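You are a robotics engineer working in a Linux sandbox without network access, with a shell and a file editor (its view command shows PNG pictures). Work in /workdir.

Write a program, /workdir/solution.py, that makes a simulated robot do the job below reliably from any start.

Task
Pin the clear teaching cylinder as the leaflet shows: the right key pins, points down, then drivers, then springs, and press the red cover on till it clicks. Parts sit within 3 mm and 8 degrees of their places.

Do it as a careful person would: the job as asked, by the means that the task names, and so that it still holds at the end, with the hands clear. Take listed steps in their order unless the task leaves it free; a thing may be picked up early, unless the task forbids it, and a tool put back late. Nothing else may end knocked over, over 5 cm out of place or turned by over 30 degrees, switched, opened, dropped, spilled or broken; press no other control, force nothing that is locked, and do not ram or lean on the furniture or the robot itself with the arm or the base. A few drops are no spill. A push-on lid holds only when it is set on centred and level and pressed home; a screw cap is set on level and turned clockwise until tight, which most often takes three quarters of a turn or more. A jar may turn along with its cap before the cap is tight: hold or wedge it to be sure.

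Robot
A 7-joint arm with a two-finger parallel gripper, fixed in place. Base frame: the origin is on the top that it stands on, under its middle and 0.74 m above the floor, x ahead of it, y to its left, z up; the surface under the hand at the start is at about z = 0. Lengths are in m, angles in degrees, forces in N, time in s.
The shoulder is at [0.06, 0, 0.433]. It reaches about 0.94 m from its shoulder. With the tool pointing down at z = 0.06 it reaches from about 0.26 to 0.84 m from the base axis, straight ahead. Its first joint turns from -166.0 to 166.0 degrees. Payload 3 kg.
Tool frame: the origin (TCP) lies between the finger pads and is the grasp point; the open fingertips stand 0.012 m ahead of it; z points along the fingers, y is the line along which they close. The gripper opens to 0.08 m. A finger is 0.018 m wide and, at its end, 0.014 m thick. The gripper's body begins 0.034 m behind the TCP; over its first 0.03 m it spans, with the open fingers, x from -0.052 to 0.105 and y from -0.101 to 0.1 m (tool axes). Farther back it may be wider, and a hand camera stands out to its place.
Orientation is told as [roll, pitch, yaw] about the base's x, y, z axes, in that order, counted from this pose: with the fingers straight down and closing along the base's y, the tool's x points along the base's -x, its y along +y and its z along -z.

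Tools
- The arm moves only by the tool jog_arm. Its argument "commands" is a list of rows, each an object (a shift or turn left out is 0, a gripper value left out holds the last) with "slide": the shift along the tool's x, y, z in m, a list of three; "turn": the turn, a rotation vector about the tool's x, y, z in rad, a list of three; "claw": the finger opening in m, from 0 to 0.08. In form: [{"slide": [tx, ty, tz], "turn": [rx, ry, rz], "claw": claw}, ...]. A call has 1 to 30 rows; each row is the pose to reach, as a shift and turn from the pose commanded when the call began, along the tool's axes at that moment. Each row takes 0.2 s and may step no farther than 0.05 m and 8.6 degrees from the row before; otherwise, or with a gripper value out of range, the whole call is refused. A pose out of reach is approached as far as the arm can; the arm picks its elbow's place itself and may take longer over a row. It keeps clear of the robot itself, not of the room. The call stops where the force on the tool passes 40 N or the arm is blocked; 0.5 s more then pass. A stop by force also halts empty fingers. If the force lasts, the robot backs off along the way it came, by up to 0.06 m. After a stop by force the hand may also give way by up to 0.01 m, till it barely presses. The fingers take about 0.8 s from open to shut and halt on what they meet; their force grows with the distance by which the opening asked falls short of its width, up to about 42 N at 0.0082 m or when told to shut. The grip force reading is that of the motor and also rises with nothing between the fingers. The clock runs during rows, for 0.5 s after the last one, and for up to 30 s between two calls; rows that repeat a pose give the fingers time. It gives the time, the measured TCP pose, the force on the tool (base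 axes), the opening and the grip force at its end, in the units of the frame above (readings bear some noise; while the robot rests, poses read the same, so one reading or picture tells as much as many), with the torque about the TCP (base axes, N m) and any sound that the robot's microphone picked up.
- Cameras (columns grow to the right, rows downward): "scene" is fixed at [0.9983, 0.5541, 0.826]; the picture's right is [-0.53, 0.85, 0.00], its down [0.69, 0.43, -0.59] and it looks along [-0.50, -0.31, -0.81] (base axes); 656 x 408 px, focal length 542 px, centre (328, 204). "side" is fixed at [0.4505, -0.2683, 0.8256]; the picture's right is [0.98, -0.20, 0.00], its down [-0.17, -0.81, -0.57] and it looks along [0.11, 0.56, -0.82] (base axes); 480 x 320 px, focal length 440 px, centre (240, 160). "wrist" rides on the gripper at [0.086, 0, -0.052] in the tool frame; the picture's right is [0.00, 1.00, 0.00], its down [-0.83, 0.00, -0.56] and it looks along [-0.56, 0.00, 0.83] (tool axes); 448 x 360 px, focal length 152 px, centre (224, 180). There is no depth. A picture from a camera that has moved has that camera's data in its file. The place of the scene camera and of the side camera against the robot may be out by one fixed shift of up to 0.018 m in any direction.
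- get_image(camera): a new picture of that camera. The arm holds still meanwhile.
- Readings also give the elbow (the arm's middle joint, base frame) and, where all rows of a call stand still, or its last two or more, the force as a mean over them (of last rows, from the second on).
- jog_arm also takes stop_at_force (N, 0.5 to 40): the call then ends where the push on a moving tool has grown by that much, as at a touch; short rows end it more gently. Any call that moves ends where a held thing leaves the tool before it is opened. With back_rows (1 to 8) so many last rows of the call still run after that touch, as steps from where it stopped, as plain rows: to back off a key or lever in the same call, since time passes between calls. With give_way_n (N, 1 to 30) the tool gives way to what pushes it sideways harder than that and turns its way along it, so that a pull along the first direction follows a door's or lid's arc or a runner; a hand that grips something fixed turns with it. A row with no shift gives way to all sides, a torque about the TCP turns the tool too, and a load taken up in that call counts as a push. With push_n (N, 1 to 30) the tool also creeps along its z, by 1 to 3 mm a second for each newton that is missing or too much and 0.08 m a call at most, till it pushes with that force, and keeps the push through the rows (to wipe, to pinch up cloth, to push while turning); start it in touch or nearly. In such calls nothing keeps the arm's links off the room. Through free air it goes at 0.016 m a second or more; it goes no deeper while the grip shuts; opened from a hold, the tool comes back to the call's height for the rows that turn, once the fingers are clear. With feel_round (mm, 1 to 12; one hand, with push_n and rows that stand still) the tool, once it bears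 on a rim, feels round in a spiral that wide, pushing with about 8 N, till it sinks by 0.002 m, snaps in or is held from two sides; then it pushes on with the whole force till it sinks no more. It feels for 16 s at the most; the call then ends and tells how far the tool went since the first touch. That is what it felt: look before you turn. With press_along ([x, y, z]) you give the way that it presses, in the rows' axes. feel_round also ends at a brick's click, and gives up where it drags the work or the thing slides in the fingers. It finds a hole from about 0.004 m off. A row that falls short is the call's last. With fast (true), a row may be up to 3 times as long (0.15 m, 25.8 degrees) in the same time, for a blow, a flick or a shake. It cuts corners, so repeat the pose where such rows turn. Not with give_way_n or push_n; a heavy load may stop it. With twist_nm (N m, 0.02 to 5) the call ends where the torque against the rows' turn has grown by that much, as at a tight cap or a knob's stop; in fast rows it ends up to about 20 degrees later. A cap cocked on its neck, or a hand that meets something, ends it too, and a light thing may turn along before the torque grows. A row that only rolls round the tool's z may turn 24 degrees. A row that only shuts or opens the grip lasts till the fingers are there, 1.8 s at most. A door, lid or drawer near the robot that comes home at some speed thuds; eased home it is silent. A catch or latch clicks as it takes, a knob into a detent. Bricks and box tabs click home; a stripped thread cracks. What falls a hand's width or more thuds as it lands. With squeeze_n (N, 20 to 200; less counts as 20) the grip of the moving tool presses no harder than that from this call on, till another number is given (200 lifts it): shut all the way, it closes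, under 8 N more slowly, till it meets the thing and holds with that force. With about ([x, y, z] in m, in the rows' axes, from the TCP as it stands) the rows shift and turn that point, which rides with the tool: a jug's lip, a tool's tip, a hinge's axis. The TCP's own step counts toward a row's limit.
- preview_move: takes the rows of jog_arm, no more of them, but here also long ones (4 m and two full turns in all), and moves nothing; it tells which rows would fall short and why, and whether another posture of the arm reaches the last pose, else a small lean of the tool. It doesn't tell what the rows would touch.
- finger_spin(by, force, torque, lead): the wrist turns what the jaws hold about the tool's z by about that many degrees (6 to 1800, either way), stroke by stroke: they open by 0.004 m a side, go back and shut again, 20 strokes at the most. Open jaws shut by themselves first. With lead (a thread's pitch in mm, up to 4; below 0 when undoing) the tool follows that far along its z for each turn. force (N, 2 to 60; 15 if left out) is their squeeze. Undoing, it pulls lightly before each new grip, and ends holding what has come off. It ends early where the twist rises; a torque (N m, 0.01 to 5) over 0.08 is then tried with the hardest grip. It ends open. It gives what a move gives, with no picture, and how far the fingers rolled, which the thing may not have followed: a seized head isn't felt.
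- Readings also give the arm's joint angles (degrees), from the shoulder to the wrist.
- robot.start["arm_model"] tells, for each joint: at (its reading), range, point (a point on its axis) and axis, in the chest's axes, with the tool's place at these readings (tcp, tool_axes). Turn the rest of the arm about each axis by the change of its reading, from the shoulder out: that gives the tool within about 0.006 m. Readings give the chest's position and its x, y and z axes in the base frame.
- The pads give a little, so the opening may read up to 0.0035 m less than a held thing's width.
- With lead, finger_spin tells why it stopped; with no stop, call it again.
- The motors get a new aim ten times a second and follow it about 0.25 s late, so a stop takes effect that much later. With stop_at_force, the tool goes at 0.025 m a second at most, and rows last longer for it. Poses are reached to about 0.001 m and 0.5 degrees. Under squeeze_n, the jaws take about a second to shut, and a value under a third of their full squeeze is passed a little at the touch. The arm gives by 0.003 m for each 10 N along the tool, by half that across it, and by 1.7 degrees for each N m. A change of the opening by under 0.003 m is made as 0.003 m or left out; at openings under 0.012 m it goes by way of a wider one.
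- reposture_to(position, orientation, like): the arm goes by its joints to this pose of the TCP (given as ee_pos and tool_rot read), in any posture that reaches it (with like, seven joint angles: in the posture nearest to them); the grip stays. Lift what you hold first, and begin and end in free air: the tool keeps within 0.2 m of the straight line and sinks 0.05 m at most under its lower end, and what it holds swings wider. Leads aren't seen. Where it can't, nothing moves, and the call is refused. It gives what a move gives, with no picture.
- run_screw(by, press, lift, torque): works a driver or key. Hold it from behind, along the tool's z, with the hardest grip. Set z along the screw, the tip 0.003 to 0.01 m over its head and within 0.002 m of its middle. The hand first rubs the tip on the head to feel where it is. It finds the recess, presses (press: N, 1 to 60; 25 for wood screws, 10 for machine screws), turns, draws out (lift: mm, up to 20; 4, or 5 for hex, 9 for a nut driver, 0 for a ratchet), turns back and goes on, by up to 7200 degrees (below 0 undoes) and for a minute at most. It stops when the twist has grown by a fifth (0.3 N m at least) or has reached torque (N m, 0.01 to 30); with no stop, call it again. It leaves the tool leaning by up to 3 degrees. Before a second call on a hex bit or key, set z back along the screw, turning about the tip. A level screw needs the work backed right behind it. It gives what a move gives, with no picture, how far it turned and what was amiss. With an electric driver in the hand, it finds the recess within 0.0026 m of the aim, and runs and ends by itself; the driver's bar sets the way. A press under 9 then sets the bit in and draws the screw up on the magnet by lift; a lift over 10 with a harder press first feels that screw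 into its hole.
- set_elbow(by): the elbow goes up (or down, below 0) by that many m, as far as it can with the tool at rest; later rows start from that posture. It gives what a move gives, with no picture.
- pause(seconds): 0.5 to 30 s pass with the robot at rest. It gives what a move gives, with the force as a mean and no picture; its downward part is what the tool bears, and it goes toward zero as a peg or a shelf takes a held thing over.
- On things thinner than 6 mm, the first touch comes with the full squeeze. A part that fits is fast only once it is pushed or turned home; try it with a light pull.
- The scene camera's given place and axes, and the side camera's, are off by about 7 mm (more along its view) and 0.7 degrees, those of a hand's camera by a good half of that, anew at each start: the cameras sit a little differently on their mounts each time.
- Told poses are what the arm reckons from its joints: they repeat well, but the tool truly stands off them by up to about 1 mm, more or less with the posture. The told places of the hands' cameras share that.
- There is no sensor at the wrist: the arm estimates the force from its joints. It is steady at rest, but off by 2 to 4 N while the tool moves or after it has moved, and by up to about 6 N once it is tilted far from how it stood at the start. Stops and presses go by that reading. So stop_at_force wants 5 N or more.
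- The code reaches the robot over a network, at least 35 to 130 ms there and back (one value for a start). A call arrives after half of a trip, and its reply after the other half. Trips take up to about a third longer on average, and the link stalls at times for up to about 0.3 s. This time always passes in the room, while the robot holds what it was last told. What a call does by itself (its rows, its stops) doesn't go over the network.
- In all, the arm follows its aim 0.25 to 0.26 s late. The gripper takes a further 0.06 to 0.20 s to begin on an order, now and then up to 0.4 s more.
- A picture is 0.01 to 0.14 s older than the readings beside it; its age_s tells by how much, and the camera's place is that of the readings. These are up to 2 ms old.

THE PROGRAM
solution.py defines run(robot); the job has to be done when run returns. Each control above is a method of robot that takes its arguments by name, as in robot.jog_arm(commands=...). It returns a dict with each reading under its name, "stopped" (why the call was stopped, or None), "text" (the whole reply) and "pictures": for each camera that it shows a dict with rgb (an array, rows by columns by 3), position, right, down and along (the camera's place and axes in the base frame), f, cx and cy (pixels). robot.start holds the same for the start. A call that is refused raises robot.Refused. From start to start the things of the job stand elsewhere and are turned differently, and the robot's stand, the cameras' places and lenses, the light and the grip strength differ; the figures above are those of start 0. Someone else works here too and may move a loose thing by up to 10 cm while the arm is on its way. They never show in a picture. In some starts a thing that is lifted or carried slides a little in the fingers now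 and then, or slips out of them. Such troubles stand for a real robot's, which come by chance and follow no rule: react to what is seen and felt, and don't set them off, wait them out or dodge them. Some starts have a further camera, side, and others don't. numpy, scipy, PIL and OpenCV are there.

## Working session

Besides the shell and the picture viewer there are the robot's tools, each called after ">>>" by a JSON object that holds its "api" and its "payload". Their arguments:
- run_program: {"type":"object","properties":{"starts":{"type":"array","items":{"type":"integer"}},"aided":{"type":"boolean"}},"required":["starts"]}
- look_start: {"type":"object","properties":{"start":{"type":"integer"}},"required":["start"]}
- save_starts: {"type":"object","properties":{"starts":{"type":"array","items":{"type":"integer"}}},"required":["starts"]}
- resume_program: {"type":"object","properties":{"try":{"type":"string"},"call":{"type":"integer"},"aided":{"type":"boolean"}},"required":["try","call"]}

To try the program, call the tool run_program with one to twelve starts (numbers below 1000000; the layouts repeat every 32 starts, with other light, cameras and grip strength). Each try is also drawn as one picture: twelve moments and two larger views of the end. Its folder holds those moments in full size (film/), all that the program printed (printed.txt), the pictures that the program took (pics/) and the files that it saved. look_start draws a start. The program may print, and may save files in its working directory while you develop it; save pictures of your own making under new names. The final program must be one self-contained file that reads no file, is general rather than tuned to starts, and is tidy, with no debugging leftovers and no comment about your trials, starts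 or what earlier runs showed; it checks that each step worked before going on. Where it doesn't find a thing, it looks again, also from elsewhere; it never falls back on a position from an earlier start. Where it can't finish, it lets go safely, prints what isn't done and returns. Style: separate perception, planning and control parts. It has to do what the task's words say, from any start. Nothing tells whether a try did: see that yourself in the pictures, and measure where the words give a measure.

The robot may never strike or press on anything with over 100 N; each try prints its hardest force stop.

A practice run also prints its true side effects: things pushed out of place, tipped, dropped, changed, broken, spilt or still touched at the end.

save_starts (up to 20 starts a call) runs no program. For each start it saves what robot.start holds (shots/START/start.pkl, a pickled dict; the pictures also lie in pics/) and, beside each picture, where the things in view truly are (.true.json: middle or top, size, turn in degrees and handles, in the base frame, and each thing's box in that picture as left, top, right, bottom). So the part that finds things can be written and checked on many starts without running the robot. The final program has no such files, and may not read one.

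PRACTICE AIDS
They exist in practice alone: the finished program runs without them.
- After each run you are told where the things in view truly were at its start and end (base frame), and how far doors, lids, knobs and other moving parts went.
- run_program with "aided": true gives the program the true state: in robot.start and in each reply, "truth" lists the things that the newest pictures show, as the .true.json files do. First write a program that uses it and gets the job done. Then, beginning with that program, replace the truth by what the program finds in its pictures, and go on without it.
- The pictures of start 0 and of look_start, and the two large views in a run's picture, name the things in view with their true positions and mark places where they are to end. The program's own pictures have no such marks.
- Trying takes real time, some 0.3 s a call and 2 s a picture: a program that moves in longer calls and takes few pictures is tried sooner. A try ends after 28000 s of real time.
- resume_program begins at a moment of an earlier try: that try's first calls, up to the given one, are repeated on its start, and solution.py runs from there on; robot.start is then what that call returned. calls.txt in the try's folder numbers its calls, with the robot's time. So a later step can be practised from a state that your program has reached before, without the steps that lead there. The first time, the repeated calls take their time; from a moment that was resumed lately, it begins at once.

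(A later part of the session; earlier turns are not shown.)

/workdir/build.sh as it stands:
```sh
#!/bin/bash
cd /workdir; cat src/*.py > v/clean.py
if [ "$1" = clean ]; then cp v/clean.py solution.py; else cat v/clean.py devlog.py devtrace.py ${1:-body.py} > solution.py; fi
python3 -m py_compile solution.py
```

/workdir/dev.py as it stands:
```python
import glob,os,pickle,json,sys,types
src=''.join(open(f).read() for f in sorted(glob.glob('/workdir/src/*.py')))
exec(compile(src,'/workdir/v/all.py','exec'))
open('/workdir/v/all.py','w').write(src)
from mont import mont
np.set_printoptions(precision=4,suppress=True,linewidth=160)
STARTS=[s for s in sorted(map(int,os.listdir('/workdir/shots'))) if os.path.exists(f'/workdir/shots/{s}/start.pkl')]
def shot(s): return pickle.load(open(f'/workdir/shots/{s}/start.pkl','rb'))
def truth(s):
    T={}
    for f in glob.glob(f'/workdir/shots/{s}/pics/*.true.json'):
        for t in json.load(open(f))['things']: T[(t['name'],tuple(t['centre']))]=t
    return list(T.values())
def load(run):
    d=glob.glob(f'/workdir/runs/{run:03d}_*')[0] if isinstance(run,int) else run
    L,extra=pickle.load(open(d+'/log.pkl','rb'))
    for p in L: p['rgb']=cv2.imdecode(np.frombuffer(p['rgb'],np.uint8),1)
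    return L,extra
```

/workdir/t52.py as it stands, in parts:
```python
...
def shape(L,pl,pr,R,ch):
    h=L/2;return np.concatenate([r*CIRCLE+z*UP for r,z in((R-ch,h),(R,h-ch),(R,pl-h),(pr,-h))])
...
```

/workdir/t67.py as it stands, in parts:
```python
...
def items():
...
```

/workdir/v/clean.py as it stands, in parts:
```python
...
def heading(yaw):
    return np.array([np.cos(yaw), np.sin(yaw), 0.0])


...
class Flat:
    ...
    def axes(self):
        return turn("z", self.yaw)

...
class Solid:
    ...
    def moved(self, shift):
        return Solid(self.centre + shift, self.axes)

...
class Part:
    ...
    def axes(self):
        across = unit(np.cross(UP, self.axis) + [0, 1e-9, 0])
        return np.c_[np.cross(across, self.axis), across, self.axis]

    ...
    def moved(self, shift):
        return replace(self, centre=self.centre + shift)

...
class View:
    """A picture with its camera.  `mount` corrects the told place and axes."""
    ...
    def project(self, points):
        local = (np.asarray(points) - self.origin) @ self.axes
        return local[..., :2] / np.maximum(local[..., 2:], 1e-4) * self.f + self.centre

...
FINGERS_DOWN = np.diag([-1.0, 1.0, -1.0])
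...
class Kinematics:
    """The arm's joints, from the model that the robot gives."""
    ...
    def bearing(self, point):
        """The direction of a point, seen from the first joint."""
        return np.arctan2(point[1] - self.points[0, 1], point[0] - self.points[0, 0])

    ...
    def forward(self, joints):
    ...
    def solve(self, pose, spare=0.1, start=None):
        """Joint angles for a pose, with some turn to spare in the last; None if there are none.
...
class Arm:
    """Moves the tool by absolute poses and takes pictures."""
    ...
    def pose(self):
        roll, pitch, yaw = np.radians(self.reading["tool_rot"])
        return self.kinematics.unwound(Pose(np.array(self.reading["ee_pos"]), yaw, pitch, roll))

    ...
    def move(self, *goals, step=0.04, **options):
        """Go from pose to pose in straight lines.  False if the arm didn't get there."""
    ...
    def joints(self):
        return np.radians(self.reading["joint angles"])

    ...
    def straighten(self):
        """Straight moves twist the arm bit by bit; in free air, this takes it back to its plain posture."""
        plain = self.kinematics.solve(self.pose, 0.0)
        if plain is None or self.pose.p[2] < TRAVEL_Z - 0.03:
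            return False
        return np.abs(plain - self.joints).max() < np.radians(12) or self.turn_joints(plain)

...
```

>>> {"api": "run_program", "payload": {"starts": [17,8,20,49], "aided": true}}

```text
start 17: the program ran to its end; ended at 409 s after 216 calls; force stops 0; side effects: none; picture: runs/032_start17/film.png
truly, at the start (base frame, m): green key pin middle [0.24, 0.54, 0.018], turned -137.0 degrees; brass driver pin middle [0.398, 0.714, 0.015], turned -142.0 degrees; pin spring middle [0.065, 0.511, 0.012], turned -142.0 degrees; red key pin middle [0.305, 0.6, 0.015], turned -137.0 degrees; brass driver pin middle [0.424, 0.681, 0.015], turned -142.0 degrees; pin spring middle [0.15, 0.465, 0.016], turned -135.0 degrees; purple key pin middle [0.254, 0.621, 0.021], turned -137.0 degrees; brass driver pin middle [0.45, 0.648, 0.015], turned -142.0 degrees; pin spring middle [0.199, 0.487, 0.012], turned 28.0 degrees; yellow key pin middle [0.273, 0.57, 0.017], turned -137.0 degrees; brass driver pin middle [0.476, 0.615, 0.015], turned -142.0 degrees; pin spring middle [0.245, 0.412, 0.012], turned 64.0 degrees; blue key pin middle [0.216, 0.683, 0.016], turned 48.0 degrees; brass driver pin middle [0.5, 0.505, 0.011], turned 49.0 degrees; pin spring middle [0.394, 0.347, 0.012], turned -112.0 degrees; red spring cover middle [0.043, 0.407, 0.008], turned -102.0 degrees
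truly, at the end (base frame, m): green key pin middle [0.24, 0.54, 0.018], turned -137.0 degrees; brass driver pin middle [0.398, 0.714, 0.015], turned -142.0 degrees; pin spring middle [0.065, 0.511, 0.012], turned -142.0 degrees; red key pin middle [0.305, 0.6, 0.015], turned -137.0 degrees; brass driver pin middle [0.424, 0.681, 0.015], turned -142.0 degrees; pin spring middle [0.15, 0.465, 0.016], turned -135.0 degrees; purple key pin middle [0.254, 0.621, 0.021], turned -137.0 degrees; brass driver pin middle [0.45, 0.648, 0.015], turned -142.0 degrees; pin spring middle [0.199, 0.487, 0.012], turned 28.0 degrees; yellow key pin middle [0.273, 0.57, 0.017], turned -137.0 degrees; brass driver pin middle [0.476, 0.615, 0.015], turned -142.0 degrees; pin spring middle [0.245, 0.412, 0.012], turned 64.0 degrees; blue key pin middle [0.216, 0.683, 0.016], turned 48.0 degrees; brass driver pin middle [0.5, 0.505, 0.011], turned 49.0 degrees; pin spring middle [0.394, 0.347, 0.012], turned -112.0 degrees; red spring cover middle [0.332, 0.495, 0.128], turned -135.0 degrees
solution.py:2308: UserWarning: Gimbal lock detected. Setting third angle to zero since it is not possible to uniquely determine all angles.
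  if h: job.set_cover_down(h,r[1])
solution.py:2147: UserWarning: Gimbal lock detected. Setting third angle to zero since it is not possible to uniquely determine all angles.
  self.set_cover_down(held, place)
done

start 8: the program ran to its end; ended at 732 s after 359 calls; force stops 0; side effects: none; picture: runs/032_start8/film.png
truly, at the start (base frame, m): green key pin middle [0.616, 0.237, 0.018], turned 43.0 degrees; brass driver pin middle [0.432, 0.024, 0.015], turned 24.0 degrees; pin spring middle [0.718, 0.177, 0.012], turned -20.0 degrees; red key pin middle [0.552, 0.177, 0.015], turned 43.0 degrees; brass driver pin middle [0.415, 0.063, 0.015], turned 24.0 degrees; pin spring middle [0.698, 0.313, 0.016], turned 45.0 degrees; purple key pin middle [0.65, 0.106, 0.017], turned 96.0 degrees; brass driver pin middle [0.399, 0.101, 0.015], turned 24.0 degrees; pin spring middle [0.668, 0.343, 0.016], turned 45.0 degrees; yellow key pin middle [0.584, 0.207, 0.017], turned 43.0 degrees; brass driver pin middle [0.382, 0.14, 0.015], turned 24.0 degrees; pin spring middle [0.479, 0.365, 0.012], turned 144.0 degrees; blue key pin middle [0.561, 0.024, 0.016], turned -117.0 degrees; brass driver pin middle [0.365, 0.178, 0.015], turned 24.0 degrees; pin spring middle [0.511, 0.449, 0.012], turned -169.0 degrees; red spring cover middle [0.653, 0.513, 0.008], turned -7.0 degrees
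truly, at the end (base frame, m): green key pin middle [0.616, 0.237, 0.018], turned 43.0 degrees; brass driver pin middle [0.432, 0.024, 0.015], turned 24.0 degrees; pin spring middle [0.718, 0.177, 0.012], turned -20.0 degrees; red key pin middle [0.552, 0.177, 0.015], turned 43.0 degrees; brass driver pin middle [0.415, 0.063, 0.015], turned 24.0 degrees; pin spring middle [0.698, 0.313, 0.016], turned 45.0 degrees; purple key pin middle [0.65, 0.106, 0.017], turned 96.0 degrees; brass driver pin middle [0.399, 0.101, 0.015], turned 24.0 degrees; pin spring middle [0.668, 0.343, 0.016], turned 45.0 degrees; yellow key pin middle [0.584, 0.207, 0.017], turned 43.0 degrees; brass driver pin middle [0.382, 0.14, 0.015], turned 24.0 degrees; pin spring middle [0.479, 0.365, 0.012], turned 144.0 degrees; blue key pin middle [0.561, 0.024, 0.016], turned -117.0 degrees; brass driver pin middle [0.365, 0.178, 0.015], turned 24.0 degrees; pin spring middle [0.511, 0.449, 0.012], turned -169.0 degrees; red spring cover middle [0.516, 0.283, 0.129], turned -135.0 degrees
solution.py:2308: UserWarning: Gimbal lock detected. Setting third angle to zero since it is not possible to uniquely determine all angles.
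  if h: job.set_cover_down(h,r[1])
solution.py:2147: UserWarning: Gimbal lock detected. Setting third angle to zero since it is not possible to uniquely determine all angles.
  self.set_cover_down(held, place)
done

start 20: the program ran to its end; ended at 333 s after 172 calls; force stops 0; side effects: none; picture: runs/032_start20/film.png
truly, at the start (base frame, m): green key pin middle [0.483, 0.271, 0.018], turned -179.0 degrees; brass driver pin middle [0.731, 0.254, 0.015], turned 171.0 degrees; pin spring middle [0.365, 0.362, 0.007], turned 177.0 degrees; red key pin middle [0.571, 0.271, 0.015], turned -179.0 degrees; brass driver pin middle [0.725, 0.212, 0.015], turned 171.0 degrees; pin spring middle [0.267, 0.2, 0.012], turned 171.0 degrees; purple key pin middle [0.526, 0.36, 0.017], turned 99.0 degrees; brass driver pin middle [0.719, 0.17, 0.015], turned 171.0 degrees; pin spring middle [0.385, 0.23, 0.016], turned 180.0 degrees; yellow key pin middle [0.527, 0.271, 0.017], turned -179.0 degrees; brass driver pin middle [0.712, 0.129, 0.015], turned 171.0 degrees; pin spring middle [0.36, 0.061, 0.012], turned -108.0 degrees; blue key pin middle [0.689, 0.309, 0.016], turned -61.0 degrees; brass driver pin middle [0.706, 0.087, 0.015], turned 171.0 degrees; pin spring middle [0.466, 0.016, 0.012], turned 94.0 degrees; red spring cover middle [0.243, 0.319, 0.008], turned -113.0 degrees
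truly, at the end (base frame, m): green key pin middle [0.483, 0.271, 0.018], turned -179.0 degrees; brass driver pin middle [0.731, 0.254, 0.015], turned 171.0 degrees; pin spring middle [0.365, 0.362, 0.007], turned 177.0 degrees; red key pin middle [0.571, 0.271, 0.015], turned -179.0 degrees; brass driver pin middle [0.725, 0.212, 0.015], turned 171.0 degrees; pin spring middle [0.267, 0.2, 0.012], turned 171.0 degrees; purple key pin middle [0.526, 0.36, 0.017], turned 99.0 degrees; brass driver pin middle [0.719, 0.17, 0.015], turned 171.0 degrees; pin spring middle [0.385, 0.23, 0.016], turned 180.0 degrees; yellow key pin middle [0.527, 0.271, 0.017], turned -179.0 degrees; brass driver pin middle [0.712, 0.129, 0.015], turned 171.0 degrees; pin spring middle [0.36, 0.061, 0.012], turned -108.0 degrees; blue key pin middle [0.689, 0.309, 0.016], turned -61.0 degrees; brass driver pin middle [0.706, 0.087, 0.015], turned 171.0 degrees; pin spring middle [0.466, 0.016, 0.012], turned 94.0 degrees; red spring cover middle [0.532, 0.164, 0.129], turned -2.0 degrees
solution.py:2308: UserWarning: Gimbal lock detected. Setting third angle to zero since it is not possible to uniquely determine all angles.
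  if h: job.set_cover_down(h,r[1])
solution.py:2147: UserWarning: Gimbal lock detected. Setting third angle to zero since it is not possible to uniquely determine all angles.
  self.set_cover_down(held, place)
done

start 49: the program ran to its end; ended at 29 s after 22 calls; force stops 0; side effects: none; picture: runs/032_start49/film.png
truly, at the start (base frame, m): green key pin middle [0.24, 0.54, 0.018], turned -137.0 degrees; brass driver pin middle [0.398, 0.714, 0.015], turned -142.0 degrees; pin spring middle [0.065, 0.511, 0.012], turned -142.0 degrees; red key pin middle [0.305, 0.6, 0.015], turned -137.0 degrees; brass driver pin middle [0.424, 0.681, 0.015], turned -142.0 degrees; pin spring middle [0.15, 0.465, 0.016], turned -135.0 degrees; purple key pin middle [0.254, 0.621, 0.021], turned -137.0 degrees; brass driver pin middle [0.45, 0.648, 0.015], turned -142.0 degrees; pin spring middle [0.199, 0.487, 0.012], turned 28.0 degrees; yellow key pin middle [0.273, 0.57, 0.017], turned -137.0 degrees; brass driver pin middle [0.476, 0.615, 0.015], turned -142.0 degrees; pin spring middle [0.245, 0.412, 0.012], turned 64.0 degrees; blue key pin middle [0.216, 0.683, 0.016], turned 48.0 degrees; brass driver pin middle [0.5, 0.505, 0.011], turned 49.0 degrees; pin spring middle [0.394, 0.347, 0.012], turned -112.0 degrees; red spring cover middle [0.043, 0.407, 0.008], turned -102.0 degrees
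truly, at the end (base frame, m): green key pin middle [0.24, 0.54, 0.018], turned -137.0 degrees; brass driver pin middle [0.398, 0.714, 0.015], turned -142.0 degrees; pin spring middle [0.065, 0.511, 0.012], turned -142.0 degrees; red key pin middle [0.305, 0.6, 0.015], turned -137.0 degrees; brass driver pin middle [0.424, 0.681, 0.015], turned -142.0 degrees; pin spring middle [0.15, 0.465, 0.016], turned -135.0 degrees; purple key pin middle [0.254, 0.621, 0.021], turned -137.0 degrees; brass driver pin middle [0.45, 0.648, 0.015], turned -142.0 degrees; pin spring middle [0.199, 0.487, 0.012], turned 28.0 degrees; yellow key pin middle [0.273, 0.57, 0.017], turned -137.0 degrees; brass driver pin middle [0.476, 0.615, 0.015], turned -142.0 degrees; pin spring middle [0.245, 0.412, 0.012], turned 64.0 degrees; blue key pin middle [0.216, 0.683, 0.016], turned 48.0 degrees; brass driver pin middle [0.5, 0.505, 0.011], turned 49.0 degrees; pin spring middle [0.394, 0.347, 0.012], turned -112.0 degrees; red spring cover middle [0.043, 0.407, 0.008], turned -102.0 degrees
 "solution.py", line 2282, in dev_run
    try: main(spy)
         ~~~~^^^^^
  File "solution.py", line 2287, in main
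    job.prepare()
    ~~~~~~~~~~~^^
  File "solution.py", line 2246, in g
    try: r=f(self,*a,**k)
           ~^^^^^^^^^^^^^
  File "solution.py", line 1827, in prepare
    shots = self.find_cylinder() + self.tour()
            ~~~~~~~~~~~~~~~~~~^^
  File "solution.py", line 2246, in g
    try: r=f(self,*a,**k)
           ~^^^^^^^^^^^^^
  File "solution.py", line 1778, in find_cylinder
    raise GaveUp("the cylinder was not found")
<run_path>.GaveUp: the cylinder was not found
```

```bash
cd /workdir; cat runs/032_start49/calls.txt | cut -c1-260; cat runs/032_start49/spy.txt | cut -c1-330 | head -60; cat runs/032_start49/out.txt | head -40
```

```text
1 1.0 s jog_arm
2 6.4 s jog_arm
3 7.2 s jog_arm
4 8.8 s jog_arm
5 8.9 s get_image
6 8.9 s get_image
7 16.9 s jog_arm
8 17.7 s jog_arm
9 18.8 s jog_arm
10 18.9 s get_image
11 19.0 s get_image
12 26.9 s jog_arm
13 27.7 s jog_arm
14 28.8 s jog_arm
15 28.9 s get_image
16 29.0 s get_image
1 jog prepare/find_cylinder/move 1.0 [-0.0782, 0.327, 0.3102] [0.0, 0.0, 0.1] [-0.7, -1.8, -2.6] 0.0799 [48.8, -52.3, 68.5, 157.5, 55.8, 63.0, 72.1] 
4 jog prepare/find_cylinder/circle_cylinder/move 6.4 [-0.0319, 0.3459, 0.309] [-0.1, 0.0, 7.2] [-2.9, 0.5, -0.2] 0.0799 [29.8, -79.2, 74.9, 154.7, 71.7, 86.7, 47.0]  out of reach, approached as far as the arm can: row 2 (row 2: the arm would meet the robot
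5 jog prepare/find_cylinder/circle_cylinder/move 7.2 [-0.0322, 0.3457, 0.309] [-0.1, -0.1, 7.1] [-3.0, 0.5, -0.4] 0.0799 [29.9, -79.3, 74.9, 154.8, 71.7, 86.6, 47.1]  out of reach, approached as far as the arm can: row 1 (row 1: the arm would meet the robot
6 jog prepare/find_cylinder/move 8.8 [-0.0894, 0.3374, 0.4496] [0.1, 0.0, 7.1] [-0.7, -0.2, 0.2] 0.0799 [32.5, -78.3, 56.0, 141.9, 55.7, 100.2, 56.8] 
7 img 0 prepare/find_cylinder
8 img 1 prepare/find_cylinder
11 jog prepare/find_cylinder/circle_cylinder/move 16.9 [-0.0454, 0.3542, 0.434] [0.3, 0.2, 12.7] [-2.1, -1.6, 0.4] 0.0799 [28.6, -74.8, 57.6, 144.0, 55.3, 95.2, 45.8]  out of reach, approached as far as the arm can: row 2 (row 2: the arm would meet the robot
12 jog prepare/find_cylinder/circle_cylinder/move 17.7 [-0.0453, 0.3542, 0.434] [0.3, 0.2, 12.6] [-2.0, -1.6, 0.4] 0.0799 [28.6, -74.8, 57.6, 144.0, 55.3, 95.2, 45.9]  out of reach, approached as far as the arm can: row 1 (row 1: the arm would meet the robot
13 jog prepare/find_cylinder/move 18.8 [-0.0991, 0.3351, 0.4502] [-0.1, -0.1, 13.0] [0.4, 1.3, -1.1] 0.0799 [34.0, -77.7, 56.2, 141.5, 55.4, 100.0, 52.6] 
14 img 2 prepare/find_cylinder
15 img 3 prepare/find_cylinder
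18 jog prepare/find_cylinder/circle_cylinder/move 26.9 [-0.0461, 0.3544, 0.4311] [-0.2, 0.1, 18.7] [-1.4, 0.5, 1.6] 0.0799 [29.1, -73.7, 58.0, 144.1, 54.7, 94.3, 40.4]  out of reach, approached as far as the arm can: row 2 (row 2: the arm would meet the robot
19 jog prepare/find_cylinder/circle_cylinder/move 27.7 [-0.0465, 0.3544, 0.4309] [-0.2, 0.0, 18.6] [-2.2, 0.1, 1.6] 0.0799 [29.2, -73.9, 58.1, 144.1, 54.7, 94.2, 40.5]  out of reach, approached as far as the arm can: row 1 (row 1: the arm would meet the robot
20 jog prepare/find_cylinder/move 28.8 [-0.1005, 0.3343, 0.4495] [-0.1, -0.1, 18.6] [-0.1, 0.7, -0.9] 0.0799 [34.9, -76.8, 56.3, 141.6, 54.9, 99.1, 47.7] 
21 img 4 prepare/find_cylinder
22 img 5 prepare/find_cylinder
   move #3-4 P(327.8 489.7 300.0|61 0 0) -> False P(-31.9 345.9 309.0|7 0 -0) [-2.9, 0.5, -0.2] None
  circle_cylinder #3-4 F(327.8 489.7 -134.0) [] -> None
   move #4-5 P(372.8 534.7 300.0|60 0 0) -> False P(-32.2 345.7 309.0|7 -0 -0) [-3.0, 0.5, -0.4] None
  circle_cylinder #4-5 F(372.8 534.7 46.0) [] -> None
   move #10-11 P(327.8 489.7 300.0|61 0 0) -> False P(-45.4 354.2 434.0|13 0 0) [-2.1, -1.6, 0.4] None
  circle_cylinder #10-11 F(327.8 489.7 -134.0) [ ] -> None
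   move #11-12 P(332.4 490.2 300.0|61 0 0) -> False P(-45.3 354.2 434.0|13 0 0) [-2.0, -1.6, 0.4] None
  circle_cylinder #11-12 F(332.4 490.2 -136.0) [ ] -> None
   move #17-18 P(327.8 489.7 300.0|61 0 0) -> False P(-46.1 354.4 431.1|19 0 -0) [-1.4, 0.5, 1.6] None
  circle_cylinder #17-18 F(327.8 489.7 -134.0) [ ] -> None
   move #18-19 P(332.4 490.2 300.0|61 0 0) -> False P(-46.5 354.4 430.9|19 0 -0) [-2.2, 0.1, 1.6] None
  circle_cylinder #18-19 F(332.4 490.2 -136.0) [ ] -> None
Traceback (most recent call last):
  File "solution.py", line 2282, in dev_run
    try: main(spy)
         ~~~~^^^^^
  File "solution.py", line 2287, in main
    job.prepare()
    ~~~~~~~~~~~^^
  File "solution.py", line 2246, in g
    try: r=f(self,*a,**k)
           ~^^^^^^^^^^^^^
  File "solution.py", line 1827, in prepare
    shots = self.find_cylinder() + self.tour()
            ~~~~~~~~~~~~~~~~~~^^
  File "solution.py", line 2246, in g
    try: r=f(self,*a,**k)
           ~^^^^^^^^^^^^^
  File "solution.py", line 1778, in find_cylinder
    raise GaveUp("the cylinder was not found")
<run_path>.GaveUp: the cylinder was not found
```

View /workdir/runs/032_start49/film.png

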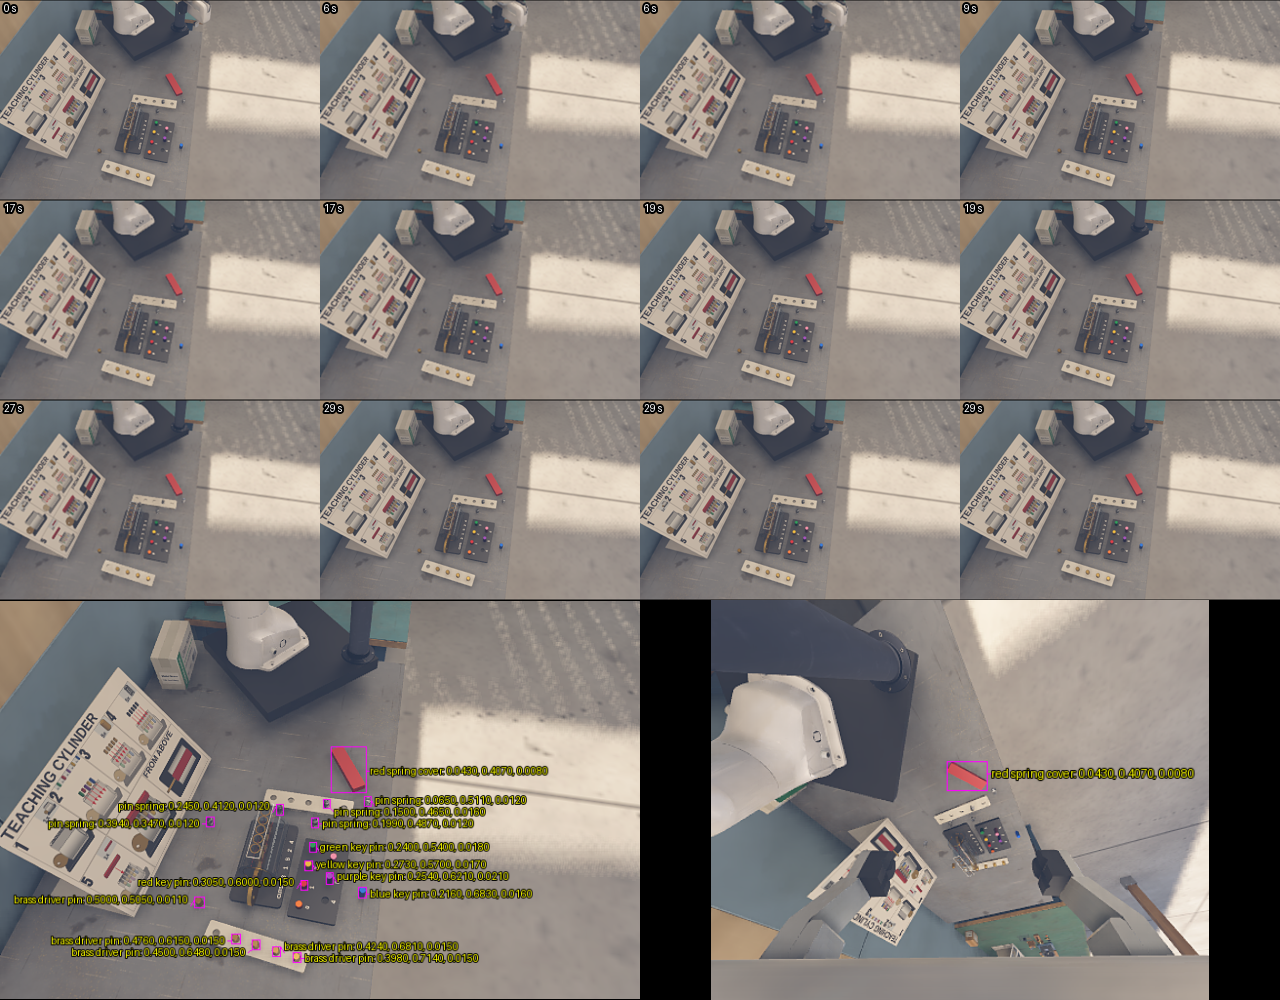

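```bash
cd /workdir; cat > body_r.py <<'EOF'
def main(robot):
    arm=Arm(robot);K=arm.kinematics
    def st(t): print(t,arm.pose.p.round(3),np.degrees(arm.joints).round(),arm.reading.get('stopped'))
    def rp(like):
        tcp,tool,_,_=K.forward(like);angles=Rotation.from_matrix(tool@FINGERS_DOWN).as_euler("xyz",degrees=True)
        try: arm.reading=robot.reposture_to(position=tcp.tolist(),orientation=angles.tolist(),like=np.degrees(like).tolist());return 'ok'
        except robot.Refused as e: return str(e)[:260]
    st('start')
    print('plain',K.solve(arm.pose,0.) is not None and np.degrees(K.solve(arm.pose,0.)).round())
    print('swing',rp(arm.joints-np.radians(10)*np.eye(7)[0]));st('')
    for i in range(4):
        r=arm.move(arm.pose.moved(0.06*heading(K.bearing(arm.pose.p))));st('out %s'%r)
        s=arm.straighten();st('straighten %s'%s)
        if s: break
        print('swing',rp(arm.joints-np.radians(10)*np.eye(7)[0]));st('')
        s=arm.straighten();st('straighten %s'%s)
        if s: break
def run(robot): main(robot)
EOF
./build.sh body_r.py; python3 - <<'EOF'
import pickle,glob,numpy as np
for d in sorted(glob.glob('/workdir/shots/*/start.pkl'),key=lambda d:int(d.split('/')[-2])):
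    s=pickle.load(open(d,'rb'));p=np.array(s['ee_pos'])
    print(d.split('/')[-2],p.round(2),round(np.degrees(np.arctan2(p[1],p[0]-.06))),round(np.hypot(p[0]-.06,p[1]),2),np.round(s['joint angles']).astype(int))
EOF
```

```text
0 [0.51 0.24 0.3 ] 28 0.51 [ 27   3   1 135   0  42  28]
1 [ 0.26 -0.44  0.28] -65 0.48 [-64   4  -1 140   0  37 -66]
2 [0.33 0.3  0.35] 48 0.41 [ 45 -18   2 151   1  46  47]
3 [0.27 0.45 0.31] 64 0.5 [ 64   2   1 137   0  42  64]
4 [0.29 0.32 0.37] 54 0.39 [ 53 -23   1 152   0  51  53]
5 [0.35 0.4  0.32] 54 0.5 [ 54   1   0 136   0  43  54]
7 [0.52 0.02 0.35] 2 0.46 [  0  -7   2 141   0  46   2]
8 [0.31 0.37 0.38] 56 0.45 [ 55 -14   1 142   0  52  56]
9 [ 0.29 -0.26  0.38] -49 0.34 [-49 -33  -1 159   0  54 -49]
10 [0.27 0.36 0.3 ] 60 0.42 [ 59 -10   1 151   0  39  60]
11 [-0.12  0.44  0.37] 112 0.48 [ 67 -10  44 137   9  51 105]
12 [ 0.47 -0.03  0.38] -5 0.41 [ -5 -20   0 147   0  52  -5]
13 [-0.09  0.55  0.36] 105 0.57 [126   9 -22 118   4  54 102]
14 [0.53 0.04 0.3 ] 5 0.47 [  4  -1   1 142   0  39   5]
15 [ 0.16 -0.43  0.38] -77 0.44 [-76 -14  -1 142   0  52 -77]
16 [ 0.47 -0.12  0.31] -16 0.43 [ 21 -12 -38 149 -11  40  -8]
17 [-0.15  0.49  0.34] 114 0.53 [126   4 -12 128   1  48 113]
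18 [0.48 0.11 0.3 ] 15 0.43 [ 12  -6   3 149   0  38  14]
19 [0.27 0.29 0.38] 53 0.36 [ 52 -30   1 157   1  53  53]
20 [0.34 0.21 0.37] 37 0.36 [ 34 -30   3 158   2  52  36]
21 [0.37 0.3  0.37] 44 0.42 [ 42 -16   2 147   1  50  44]
38 [ 0.34 -0.34  0.3 ] -50 0.44 [-50  -6   0 148   0  38 -50]
```

>>> {"api": "resume_program", "payload": {"try": "032_start49", "call": 1}}

```text
start 49: the program ran to its end; ended at 11 s after 16 calls; force stops 0; side effects: none; picture: runs/033_start49/film.png
truly, at the start (base frame, m): green key pin middle [0.24, 0.54, 0.018], turned -137.0 degrees; brass driver pin middle [0.398, 0.714, 0.015], turned -142.0 degrees; pin spring middle [0.065, 0.511, 0.012], turned -142.0 degrees; red key pin middle [0.305, 0.6, 0.015], turned -137.0 degrees; brass driver pin middle [0.424, 0.681, 0.015], turned -142.0 degrees; pin spring middle [0.15, 0.465, 0.016], turned -135.0 degrees; purple key pin middle [0.254, 0.621, 0.021], turned -137.0 degrees; brass driver pin middle [0.45, 0.648, 0.015], turned -142.0 degrees; pin spring middle [0.199, 0.487, 0.012], turned 28.0 degrees; yellow key pin middle [0.273, 0.57, 0.017], turned -137.0 degrees; brass driver pin middle [0.476, 0.615, 0.015], turned -142.0 degrees; pin spring middle [0.245, 0.412, 0.012], turned 64.0 degrees; blue key pin middle [0.216, 0.683, 0.016], turned 48.0 degrees; brass driver pin middle [0.5, 0.505, 0.011], turned 49.0 degrees; pin spring middle [0.394, 0.347, 0.012], turned -112.0 degrees; red spring cover middle [0.043, 0.407, 0.008], turned -102.0 degrees
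truly, at the end (base frame, m): green key pin middle [0.24, 0.54, 0.018], turned -137.0 degrees; brass driver pin middle [0.398, 0.714, 0.015], turned -142.0 degrees; pin spring middle [0.065, 0.511, 0.012], turned -142.0 degrees; red key pin middle [0.305, 0.6, 0.015], turned -137.0 degrees; brass driver pin middle [0.424, 0.681, 0.015], turned -142.0 degrees; pin spring middle [0.15, 0.465, 0.016], turned -135.0 degrees; purple key pin middle [0.254, 0.621, 0.021], turned -137.0 degrees; brass driver pin middle [0.45, 0.648, 0.015], turned -142.0 degrees; pin spring middle [0.199, 0.487, 0.012], turned 28.0 degrees; yellow key pin middle [0.273, 0.57, 0.017], turned -137.0 degrees; brass driver pin middle [0.476, 0.615, 0.015], turned -142.0 degrees; pin spring middle [0.245, 0.412, 0.012], turned 64.0 degrees; blue key pin middle [0.216, 0.683, 0.016], turned 48.0 degrees; brass driver pin middle [0.5, 0.505, 0.011], turned 49.0 degrees; pin spring middle [0.394, 0.347, 0.012], turned -112.0 degrees; red spring cover middle [0.043, 0.407, 0.008], turned -102.0 degrees
start [-0.078  0.327  0.31 ] [ 49. -52.  68. 158.  56.  63.  72.] None
plain [113. -22.  -0. 162.  -0.  40. 113.]
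swing it found no way there; nothing moved
 [-0.078  0.327  0.31 ] [ 49. -52.  68. 158.  56.  63.  72.] None
out True [-0.102  0.382  0.31 ] [ 32. -61.  79. 146.  64.  73.  67.] None
straighten False [-0.102  0.382  0.31 ] [ 32. -61.  79. 146.  64.  73.  67.] None
swing it found no way there; nothing moved
 [-0.102  0.382  0.31 ] [ 32. -61.  79. 146.  64.  73.  67.] None
straighten False [-0.102  0.382  0.31 ] [ 32. -61.  79. 146.  64.  73.  67.] None
out True [-0.125  0.438  0.31 ] [ 21. -65.  84. 135.  68.  77.  67.] None
straighten False [-0.163  0.415  0.447] [ 45. -48.  63. 136.  50.  67.  80.] None
swing it found no way there; nothing moved
 [-0.163  0.415  0.447] [ 45. -48.  63. 136.  50.  67.  80.] None
straighten False [-0.163  0.415  0.447] [ 45. -48.  63. 136.  50.  67.  80.] None
out True [-0.192  0.468  0.447] [ 27. -58.  72. 124.  61.  77.  75.] None
straighten False [-0.201  0.426  0.559] [ 50. -45.  54. 126.  46.  70.  86.] None
swing it found no way there; nothing moved
 [-0.201  0.426  0.559] [ 50. -45.  54. 126.  46.  70.  86.] None
straighten False [-0.201  0.426  0.559] [ 50. -45.  54. 126.  46.  70.  86.] None
out True [-0.233  0.478  0.559] [ 31. -50.  66. 114.  56.  76.  82.] None
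straighten False [-0.233  0.478  0.559] [ 31. -50.  66. 114.  56.  76.  82.] None
swing it found no way there; nothing moved
 [-0.233  0.478  0.559] [ 31. -50.  66. 114.  56.  76.  82.] None
straighten False [-0.233  0.478  0.559] [ 31. -50.  66. 114.  56.  76.  82.] None
```

```bash
cd /workdir; ls shots; cat > t92.py <<'EOF'
from data import *
import glob
K=Kinematics(shot(17))
np.set_printoptions(suppress=True,precision=3)
for j in ([48.8,-52.3,68.5,157.5,55.8,63,72.1],[29.8, -79.2, 74.9, 154.7, 71.7, 86.7, 47.0],[21,-65,84,135,68,77,67],[50,-45,54,126,46,70,86],[67,-10,44,137,9,51,105],[126,9,-22,118,4,54,102],[126,4,-12,128,1,48,113]):
    tcp,tool,pts,ax=K.forward(np.radians(j));print(j,'\n elbow',pts[3],'wrist',pts[4],pts[5],pts[6],'tcp',tcp)
print(np.degrees(K.limits))
EOF
python3 t92.py; grep -h -o '"elbow.*' runs/032_start49/*.txt | head; ls runs/032_start49 runs/032_start49/pics
```

```text
0
1
10
11
12
13
14
15
16
17
18
19
2
20
21
3
38
4
5
7
8
9
[48.8, -52.3, 68.5, 157.5, 55.8, 63, 72.1] 
 elbow [-0.15  -0.124  0.65 ] wrist [-0.105  0.243  0.517] [-0.105  0.243  0.517] [-0.079  0.327  0.41 ] tcp [-0.079  0.327  0.31 ]
[29.8, -79.2, 74.9, 154.7, 71.7, 86.7, 47.0] 
 elbow [-0.245 -0.083  0.513] wrist [-0.084  0.275  0.516] [-0.084  0.275  0.516] [-0.033  0.346  0.409] tcp [-0.033  0.346  0.309]
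[21, -65, 84, 135, 68, 77, 67] 
 elbow [-0.233 -0.025  0.574] wrist [-0.157  0.356  0.516] [-0.157  0.356  0.516] [-0.124  0.437  0.408] tcp [-0.124  0.436  0.308]
[50, -45, 54, 126, 46, 70, 86] 
 elbow [-0.113 -0.102  0.691] wrist [-0.167  0.285  0.728] [-0.167  0.285  0.728] [-0.183  0.398  0.649] tcp [-0.201  0.425  0.555]
[67, -10, 44, 137, 9, 51, 105] 
 elbow [0.009 0.026 0.755] wrist [-0.093  0.359  0.574] [-0.093  0.359  0.574] [-0.116  0.443  0.466] tcp [-0.115  0.443  0.366]
[126, 9, -22, 118, 4, 54, 102] 
 elbow [0.012 0.119 0.733] wrist [-0.068  0.469  0.572] [-0.068  0.469  0.572] [-0.085  0.554  0.465] tcp [-0.085  0.554  0.365]
[126, 4, -12, 128, 1, 48, 113] 
 elbow [0.014 0.093 0.743] wrist [-0.123  0.405  0.548] [-0.123  0.405  0.548] [-0.158  0.487  0.441] tcp [-0.158  0.487  0.341]
[[-164.  164.]
 [ -99.   99.]
 [-164.  164.]
 [   6.  174.]
 [-164.  164.]
 [ -33.  179.]
 [-209.  119.]]
runs/032_start49:
calls.txt
film
film.png
log.pkl
out.txt
pics
printed.txt
solution.py
spy.txt

runs/032_start49/pics:
000_scene.json
000_scene.png
000_side.json
000_side.png
000_wrist.json
000_wrist.png
008_scene.json
008_scene.png
009_side.json
009_side.png
016_scene.json
016_scene.png
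017_side.json
017_side.png
024_scene.json
024_scene.png
025_side.json
025_side.png
```

```bash
cd /workdir; python3 - <<'EOF'
import cv2,numpy as np,glob
fs=['runs/032_start49/pics/000_scene.png','runs/032_start49/pics/000_side.png','runs/032_start49/pics/000_wrist.png']+sorted(glob.glob('runs/033_start49/film/*'))[-2:]
print(fs)
ims=[cv2.imread(f) for f in fs];ims=[cv2.resize(i,(int(i.shape[1]*400/i.shape[0]),400)) for i in ims]
r=[np.hstack(ims[:3]),np.hstack(ims[3:])];w=max(x.shape[1] for x in r)
cv2.imwrite('v/o.png',np.vstack([cv2.copyMakeBorder(x,0,0,0,w-x.shape[1],0) for x in r]))
EOF
ls runs/033_start49/film; cat runs/032_start49/pics/000_side.json | head -30
```

```text
['runs/032_start49/pics/000_scene.png', 'runs/032_start49/pics/000_side.png', 'runs/032_start49/pics/000_wrist.png', 'runs/033_start49/film/10_11s.png', 'runs/033_start49/film/11_11s.png']
00_0s.png
01_0s.png
02_6s.png
03_6s.png
04_6s.png
05_6s.png
06_11s.png
07_11s.png
08_11s.png
09_11s.png
10_11s.png
11_11s.png
{"position": [-0.3165, 0.4418, 0.9023], "right": [0.2409, -0.9705, 0.0], "down": [-0.8031, -0.1994, -0.5616], "along": [0.545, 0.1353, -0.8274], "f": 411.0, "cx": 240.0, "cy": 160.0, "age_s": 0.089}
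```

View /workdir/v/o.png

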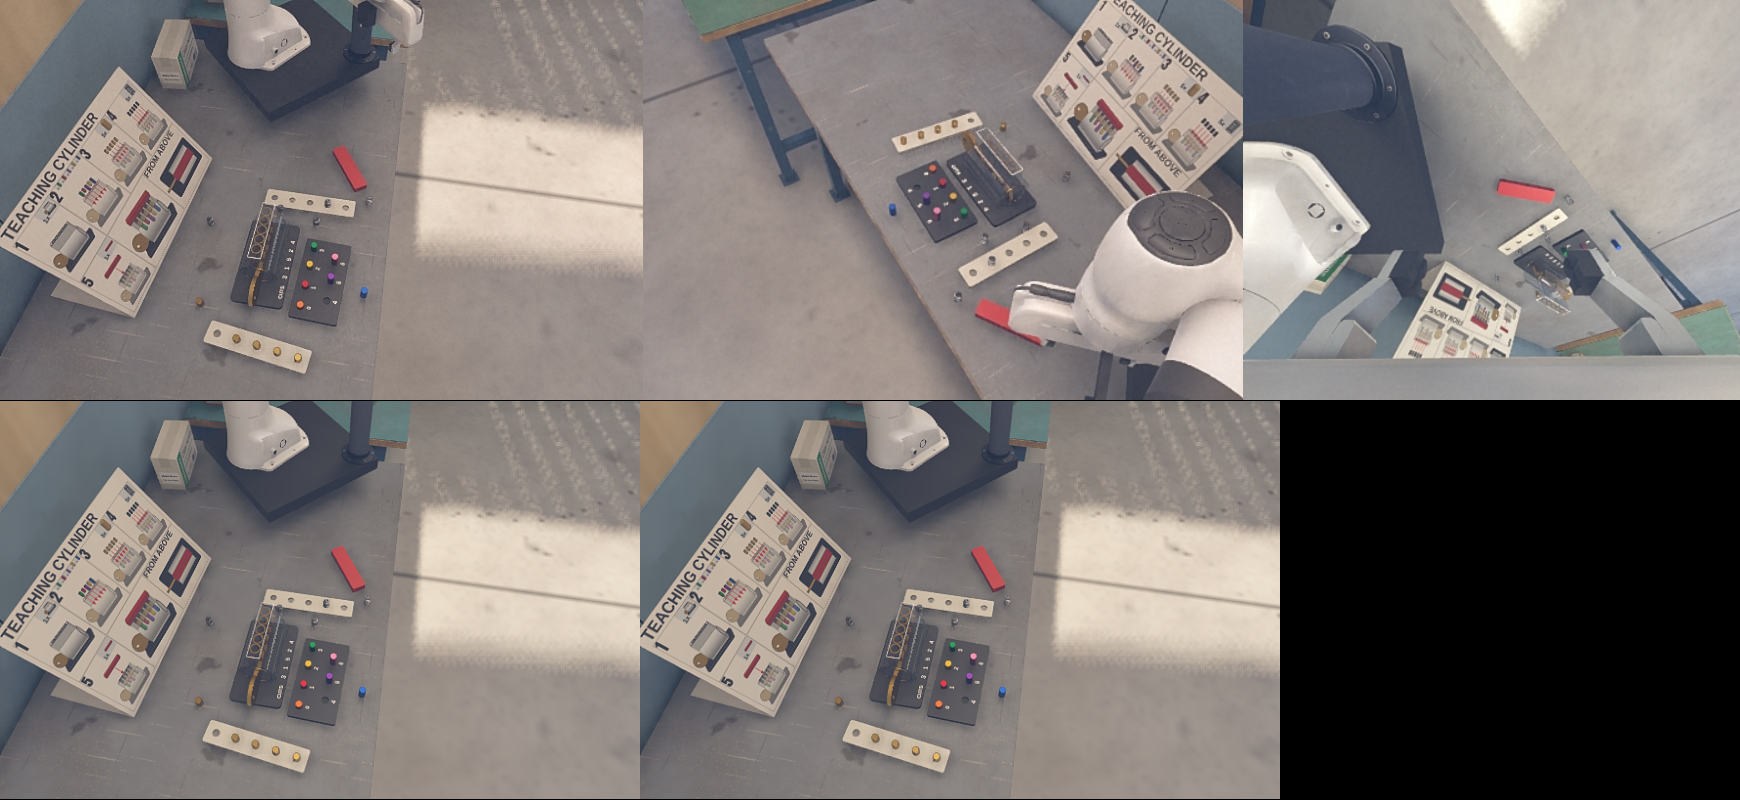

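```bash
cd /workdir; cat > body_r.py <<'EOF'
def main(robot):
    arm=Arm(robot);K=arm.kinematics
    def rp(like):
        tcp,tool,_,_=K.forward(like);angles=Rotation.from_matrix(tool@FINGERS_DOWN).as_euler("xyz",degrees=True)
        try: arm.reading=robot.reposture_to(position=tcp.tolist(),orientation=angles.tolist(),like=np.degrees(like).tolist());return 'ok'+str(np.degrees(arm.joints-like).round().astype(int))
        except robot.Refused as e: return 'no'
    j0=arm.joints.copy()
    for k in range(4):
        for d in (-25,-8,8,25):
            r=rp(j0+np.radians(d)*np.eye(7)[k])
            print(k+1,d,r,r!='no' and rp(j0),arm.pose.p.round(2))
def run(robot): main(robot)
EOF
./build.sh body_r.py; python3 - <<'EOF'
import json,numpy as np
for n,px in(('scene',[(364,51),(368,5)]),('wrist',[(100,68),(2,62)])):
    c=json.load(open(f'/workdir/runs/032_start49/pics/000_{n}.json'))
    for u,v in px[:1]:
        r=np.array(c['along'])+(u-c['cx'])/c['f']*np.array(c['right'])+(v-c['cy'])/c['f']*np.array(c['down'])
        print(n,np.array(c['position'])+r*(.105-c['position'][2])/r[2])
EOF
```

```text
scene [-0.16091442  0.15450749  0.105     ]
wrist [-0.17432702  0.16716778  0.105     ]
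```

>>> {"api": "resume_program", "payload": {"try": "032_start49", "call": 1}}

```text
start 49: the program ran to its end; ended at 5 s after 18 calls; force stops 0; side effects: none; picture: runs/034_start49/film.png
truly, at the start (base frame, m): green key pin middle [0.24, 0.54, 0.018], turned -137.0 degrees; brass driver pin middle [0.398, 0.714, 0.015], turned -142.0 degrees; pin spring middle [0.065, 0.511, 0.012], turned -142.0 degrees; red key pin middle [0.305, 0.6, 0.015], turned -137.0 degrees; brass driver pin middle [0.424, 0.681, 0.015], turned -142.0 degrees; pin spring middle [0.15, 0.465, 0.016], turned -135.0 degrees; purple key pin middle [0.254, 0.621, 0.021], turned -137.0 degrees; brass driver pin middle [0.45, 0.648, 0.015], turned -142.0 degrees; pin spring middle [0.199, 0.487, 0.012], turned 28.0 degrees; yellow key pin middle [0.273, 0.57, 0.017], turned -137.0 degrees; brass driver pin middle [0.476, 0.615, 0.015], turned -142.0 degrees; pin spring middle [0.245, 0.412, 0.012], turned 64.0 degrees; blue key pin middle [0.216, 0.683, 0.016], turned 48.0 degrees; brass driver pin middle [0.5, 0.505, 0.011], turned 49.0 degrees; pin spring middle [0.394, 0.347, 0.012], turned -112.0 degrees; red spring cover middle [0.043, 0.407, 0.008], turned -102.0 degrees
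truly, at the end (base frame, m): green key pin middle [0.24, 0.54, 0.018], turned -137.0 degrees; brass driver pin middle [0.398, 0.714, 0.015], turned -142.0 degrees; pin spring middle [0.065, 0.511, 0.012], turned -142.0 degrees; red key pin middle [0.305, 0.6, 0.015], turned -137.0 degrees; brass driver pin middle [0.424, 0.681, 0.015], turned -142.0 degrees; pin spring middle [0.15, 0.465, 0.016], turned -135.0 degrees; purple key pin middle [0.254, 0.621, 0.021], turned -137.0 degrees; brass driver pin middle [0.45, 0.648, 0.015], turned -142.0 degrees; pin spring middle [0.199, 0.487, 0.012], turned 28.0 degrees; yellow key pin middle [0.273, 0.57, 0.017], turned -137.0 degrees; brass driver pin middle [0.476, 0.615, 0.015], turned -142.0 degrees; pin spring middle [0.245, 0.412, 0.012], turned 64.0 degrees; blue key pin middle [0.216, 0.683, 0.016], turned 48.0 degrees; brass driver pin middle [0.5, 0.505, 0.011], turned 49.0 degrees; pin spring middle [0.394, 0.347, 0.012], turned -112.0 degrees; red spring cover middle [0.043, 0.407, 0.008], turned -102.0 degrees
1 -25 no False [-0.08  0.33  0.31]
1 -8 no False [-0.08  0.33  0.31]
1 8 no False [-0.08  0.33  0.31]
1 25 no False [-0.08  0.33  0.31]
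2 -25 no False [-0.08  0.33  0.31]
2 -8 no False [-0.08  0.33  0.31]
2 8 no False [-0.08  0.33  0.31]
2 25 no False [-0.08  0.33  0.31]
3 -25 no False [-0.08  0.33  0.31]
3 -8 no False [-0.08  0.33  0.31]
3 8 no False [-0.08  0.33  0.31]
3 25 no False [-0.08  0.33  0.31]
4 -25 ok[ 1  2  0  0 -1 -1  1] no [-0.26  0.4   0.45]
4 -8 ok[ 1  2 -1  0 -1 -2  1] no [-0.14  0.36  0.35]
4 8 no False [-0.14  0.36  0.35]
4 25 no False [-0.14  0.36  0.35]
```

```bash
cd /workdir; python3 - <<'EOF'
import cv2,numpy as np
a=[cv2.imread(f'runs/{r}_start49/film.png')[600:,700:1220] for r in ('033','034')]
cv2.imwrite('v/o.png',np.hstack(a))
EOF
```

```text
(no output)
```

View /workdir/v/o.png

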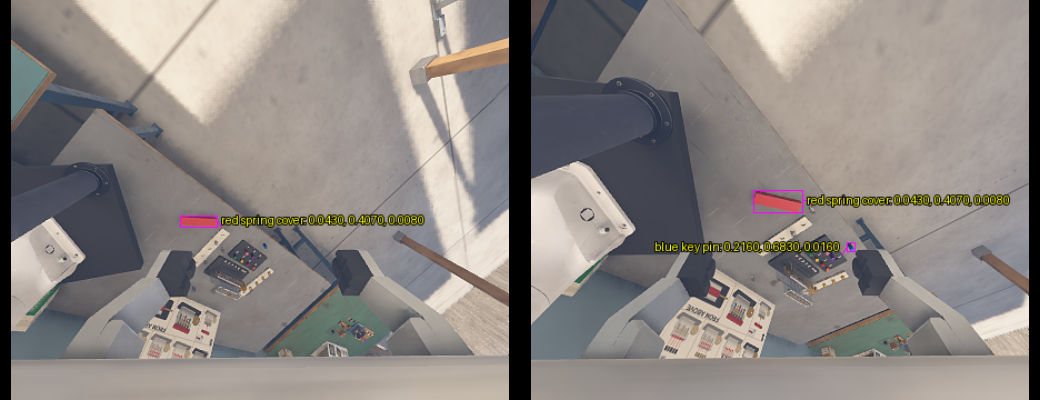

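```bash
cd /workdir; cat > t93.py <<'EOF'
from data import *
import glob
zs=np.arange(.1,1.0,.05);pts=np.c_[0*zs-.167,0*zs+.16,zs];out=[]
def test(v,name):
    px=v.project(pts);h,w=v.rgb.shape[:2];ok=(px[:,0]>10)&(px[:,0]<w-10)&(px[:,1]>10)&(px[:,1]<h*.95)&((pts-v.origin)@v.axes[:,2]>.05)
    if ok.any(): out.append((zs[ok].max(),name,v,px))
for d in glob.glob('shots/*'):
    s=shot(int(d[6:]))
    for n,p in s['pictures'].items(): test(View(p),d+n)
for d in glob.glob('runs/032*')+glob.glob('runs/028*')+glob.glob('runs/025*'):
    try: L,E=load(d)
    except Exception: continue
    for p in L:
        if p['cam']=='wrist': test(View(p),d+str(p['call']))
out.sort(key=lambda o:-o[0]);ims=[]
for z,n,v,px in out[:6]:
    print(z,n);im=cv2.resize(v.rgb.astype(np.uint8),None,fx=1,fy=1)
    for q,zz in zip(px,zs):
        if abs(q).max()<2000 and round(zz*100)%10==0: cv2.putText(im,'%.1f'%zz,tuple(q.astype(int)),0,.35,(255,255,0))
    ims.append(cv2.resize(im,(448,360)))
cv2.imwrite('v/o.png',np.vstack([np.hstack(ims[:3]),np.hstack(ims[3:])])[...,::-1])
EOF
python3 t93.py
```

```text
0.7000000000000002 runs/025_start70256
0.7000000000000002 runs/025_start70261
0.6500000000000001 runs/032_start17126
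0.6000000000000002 runs/032_start8124
0.5500000000000002 runs/032_start2068
0.5500000000000002 runs/032_start20120
```

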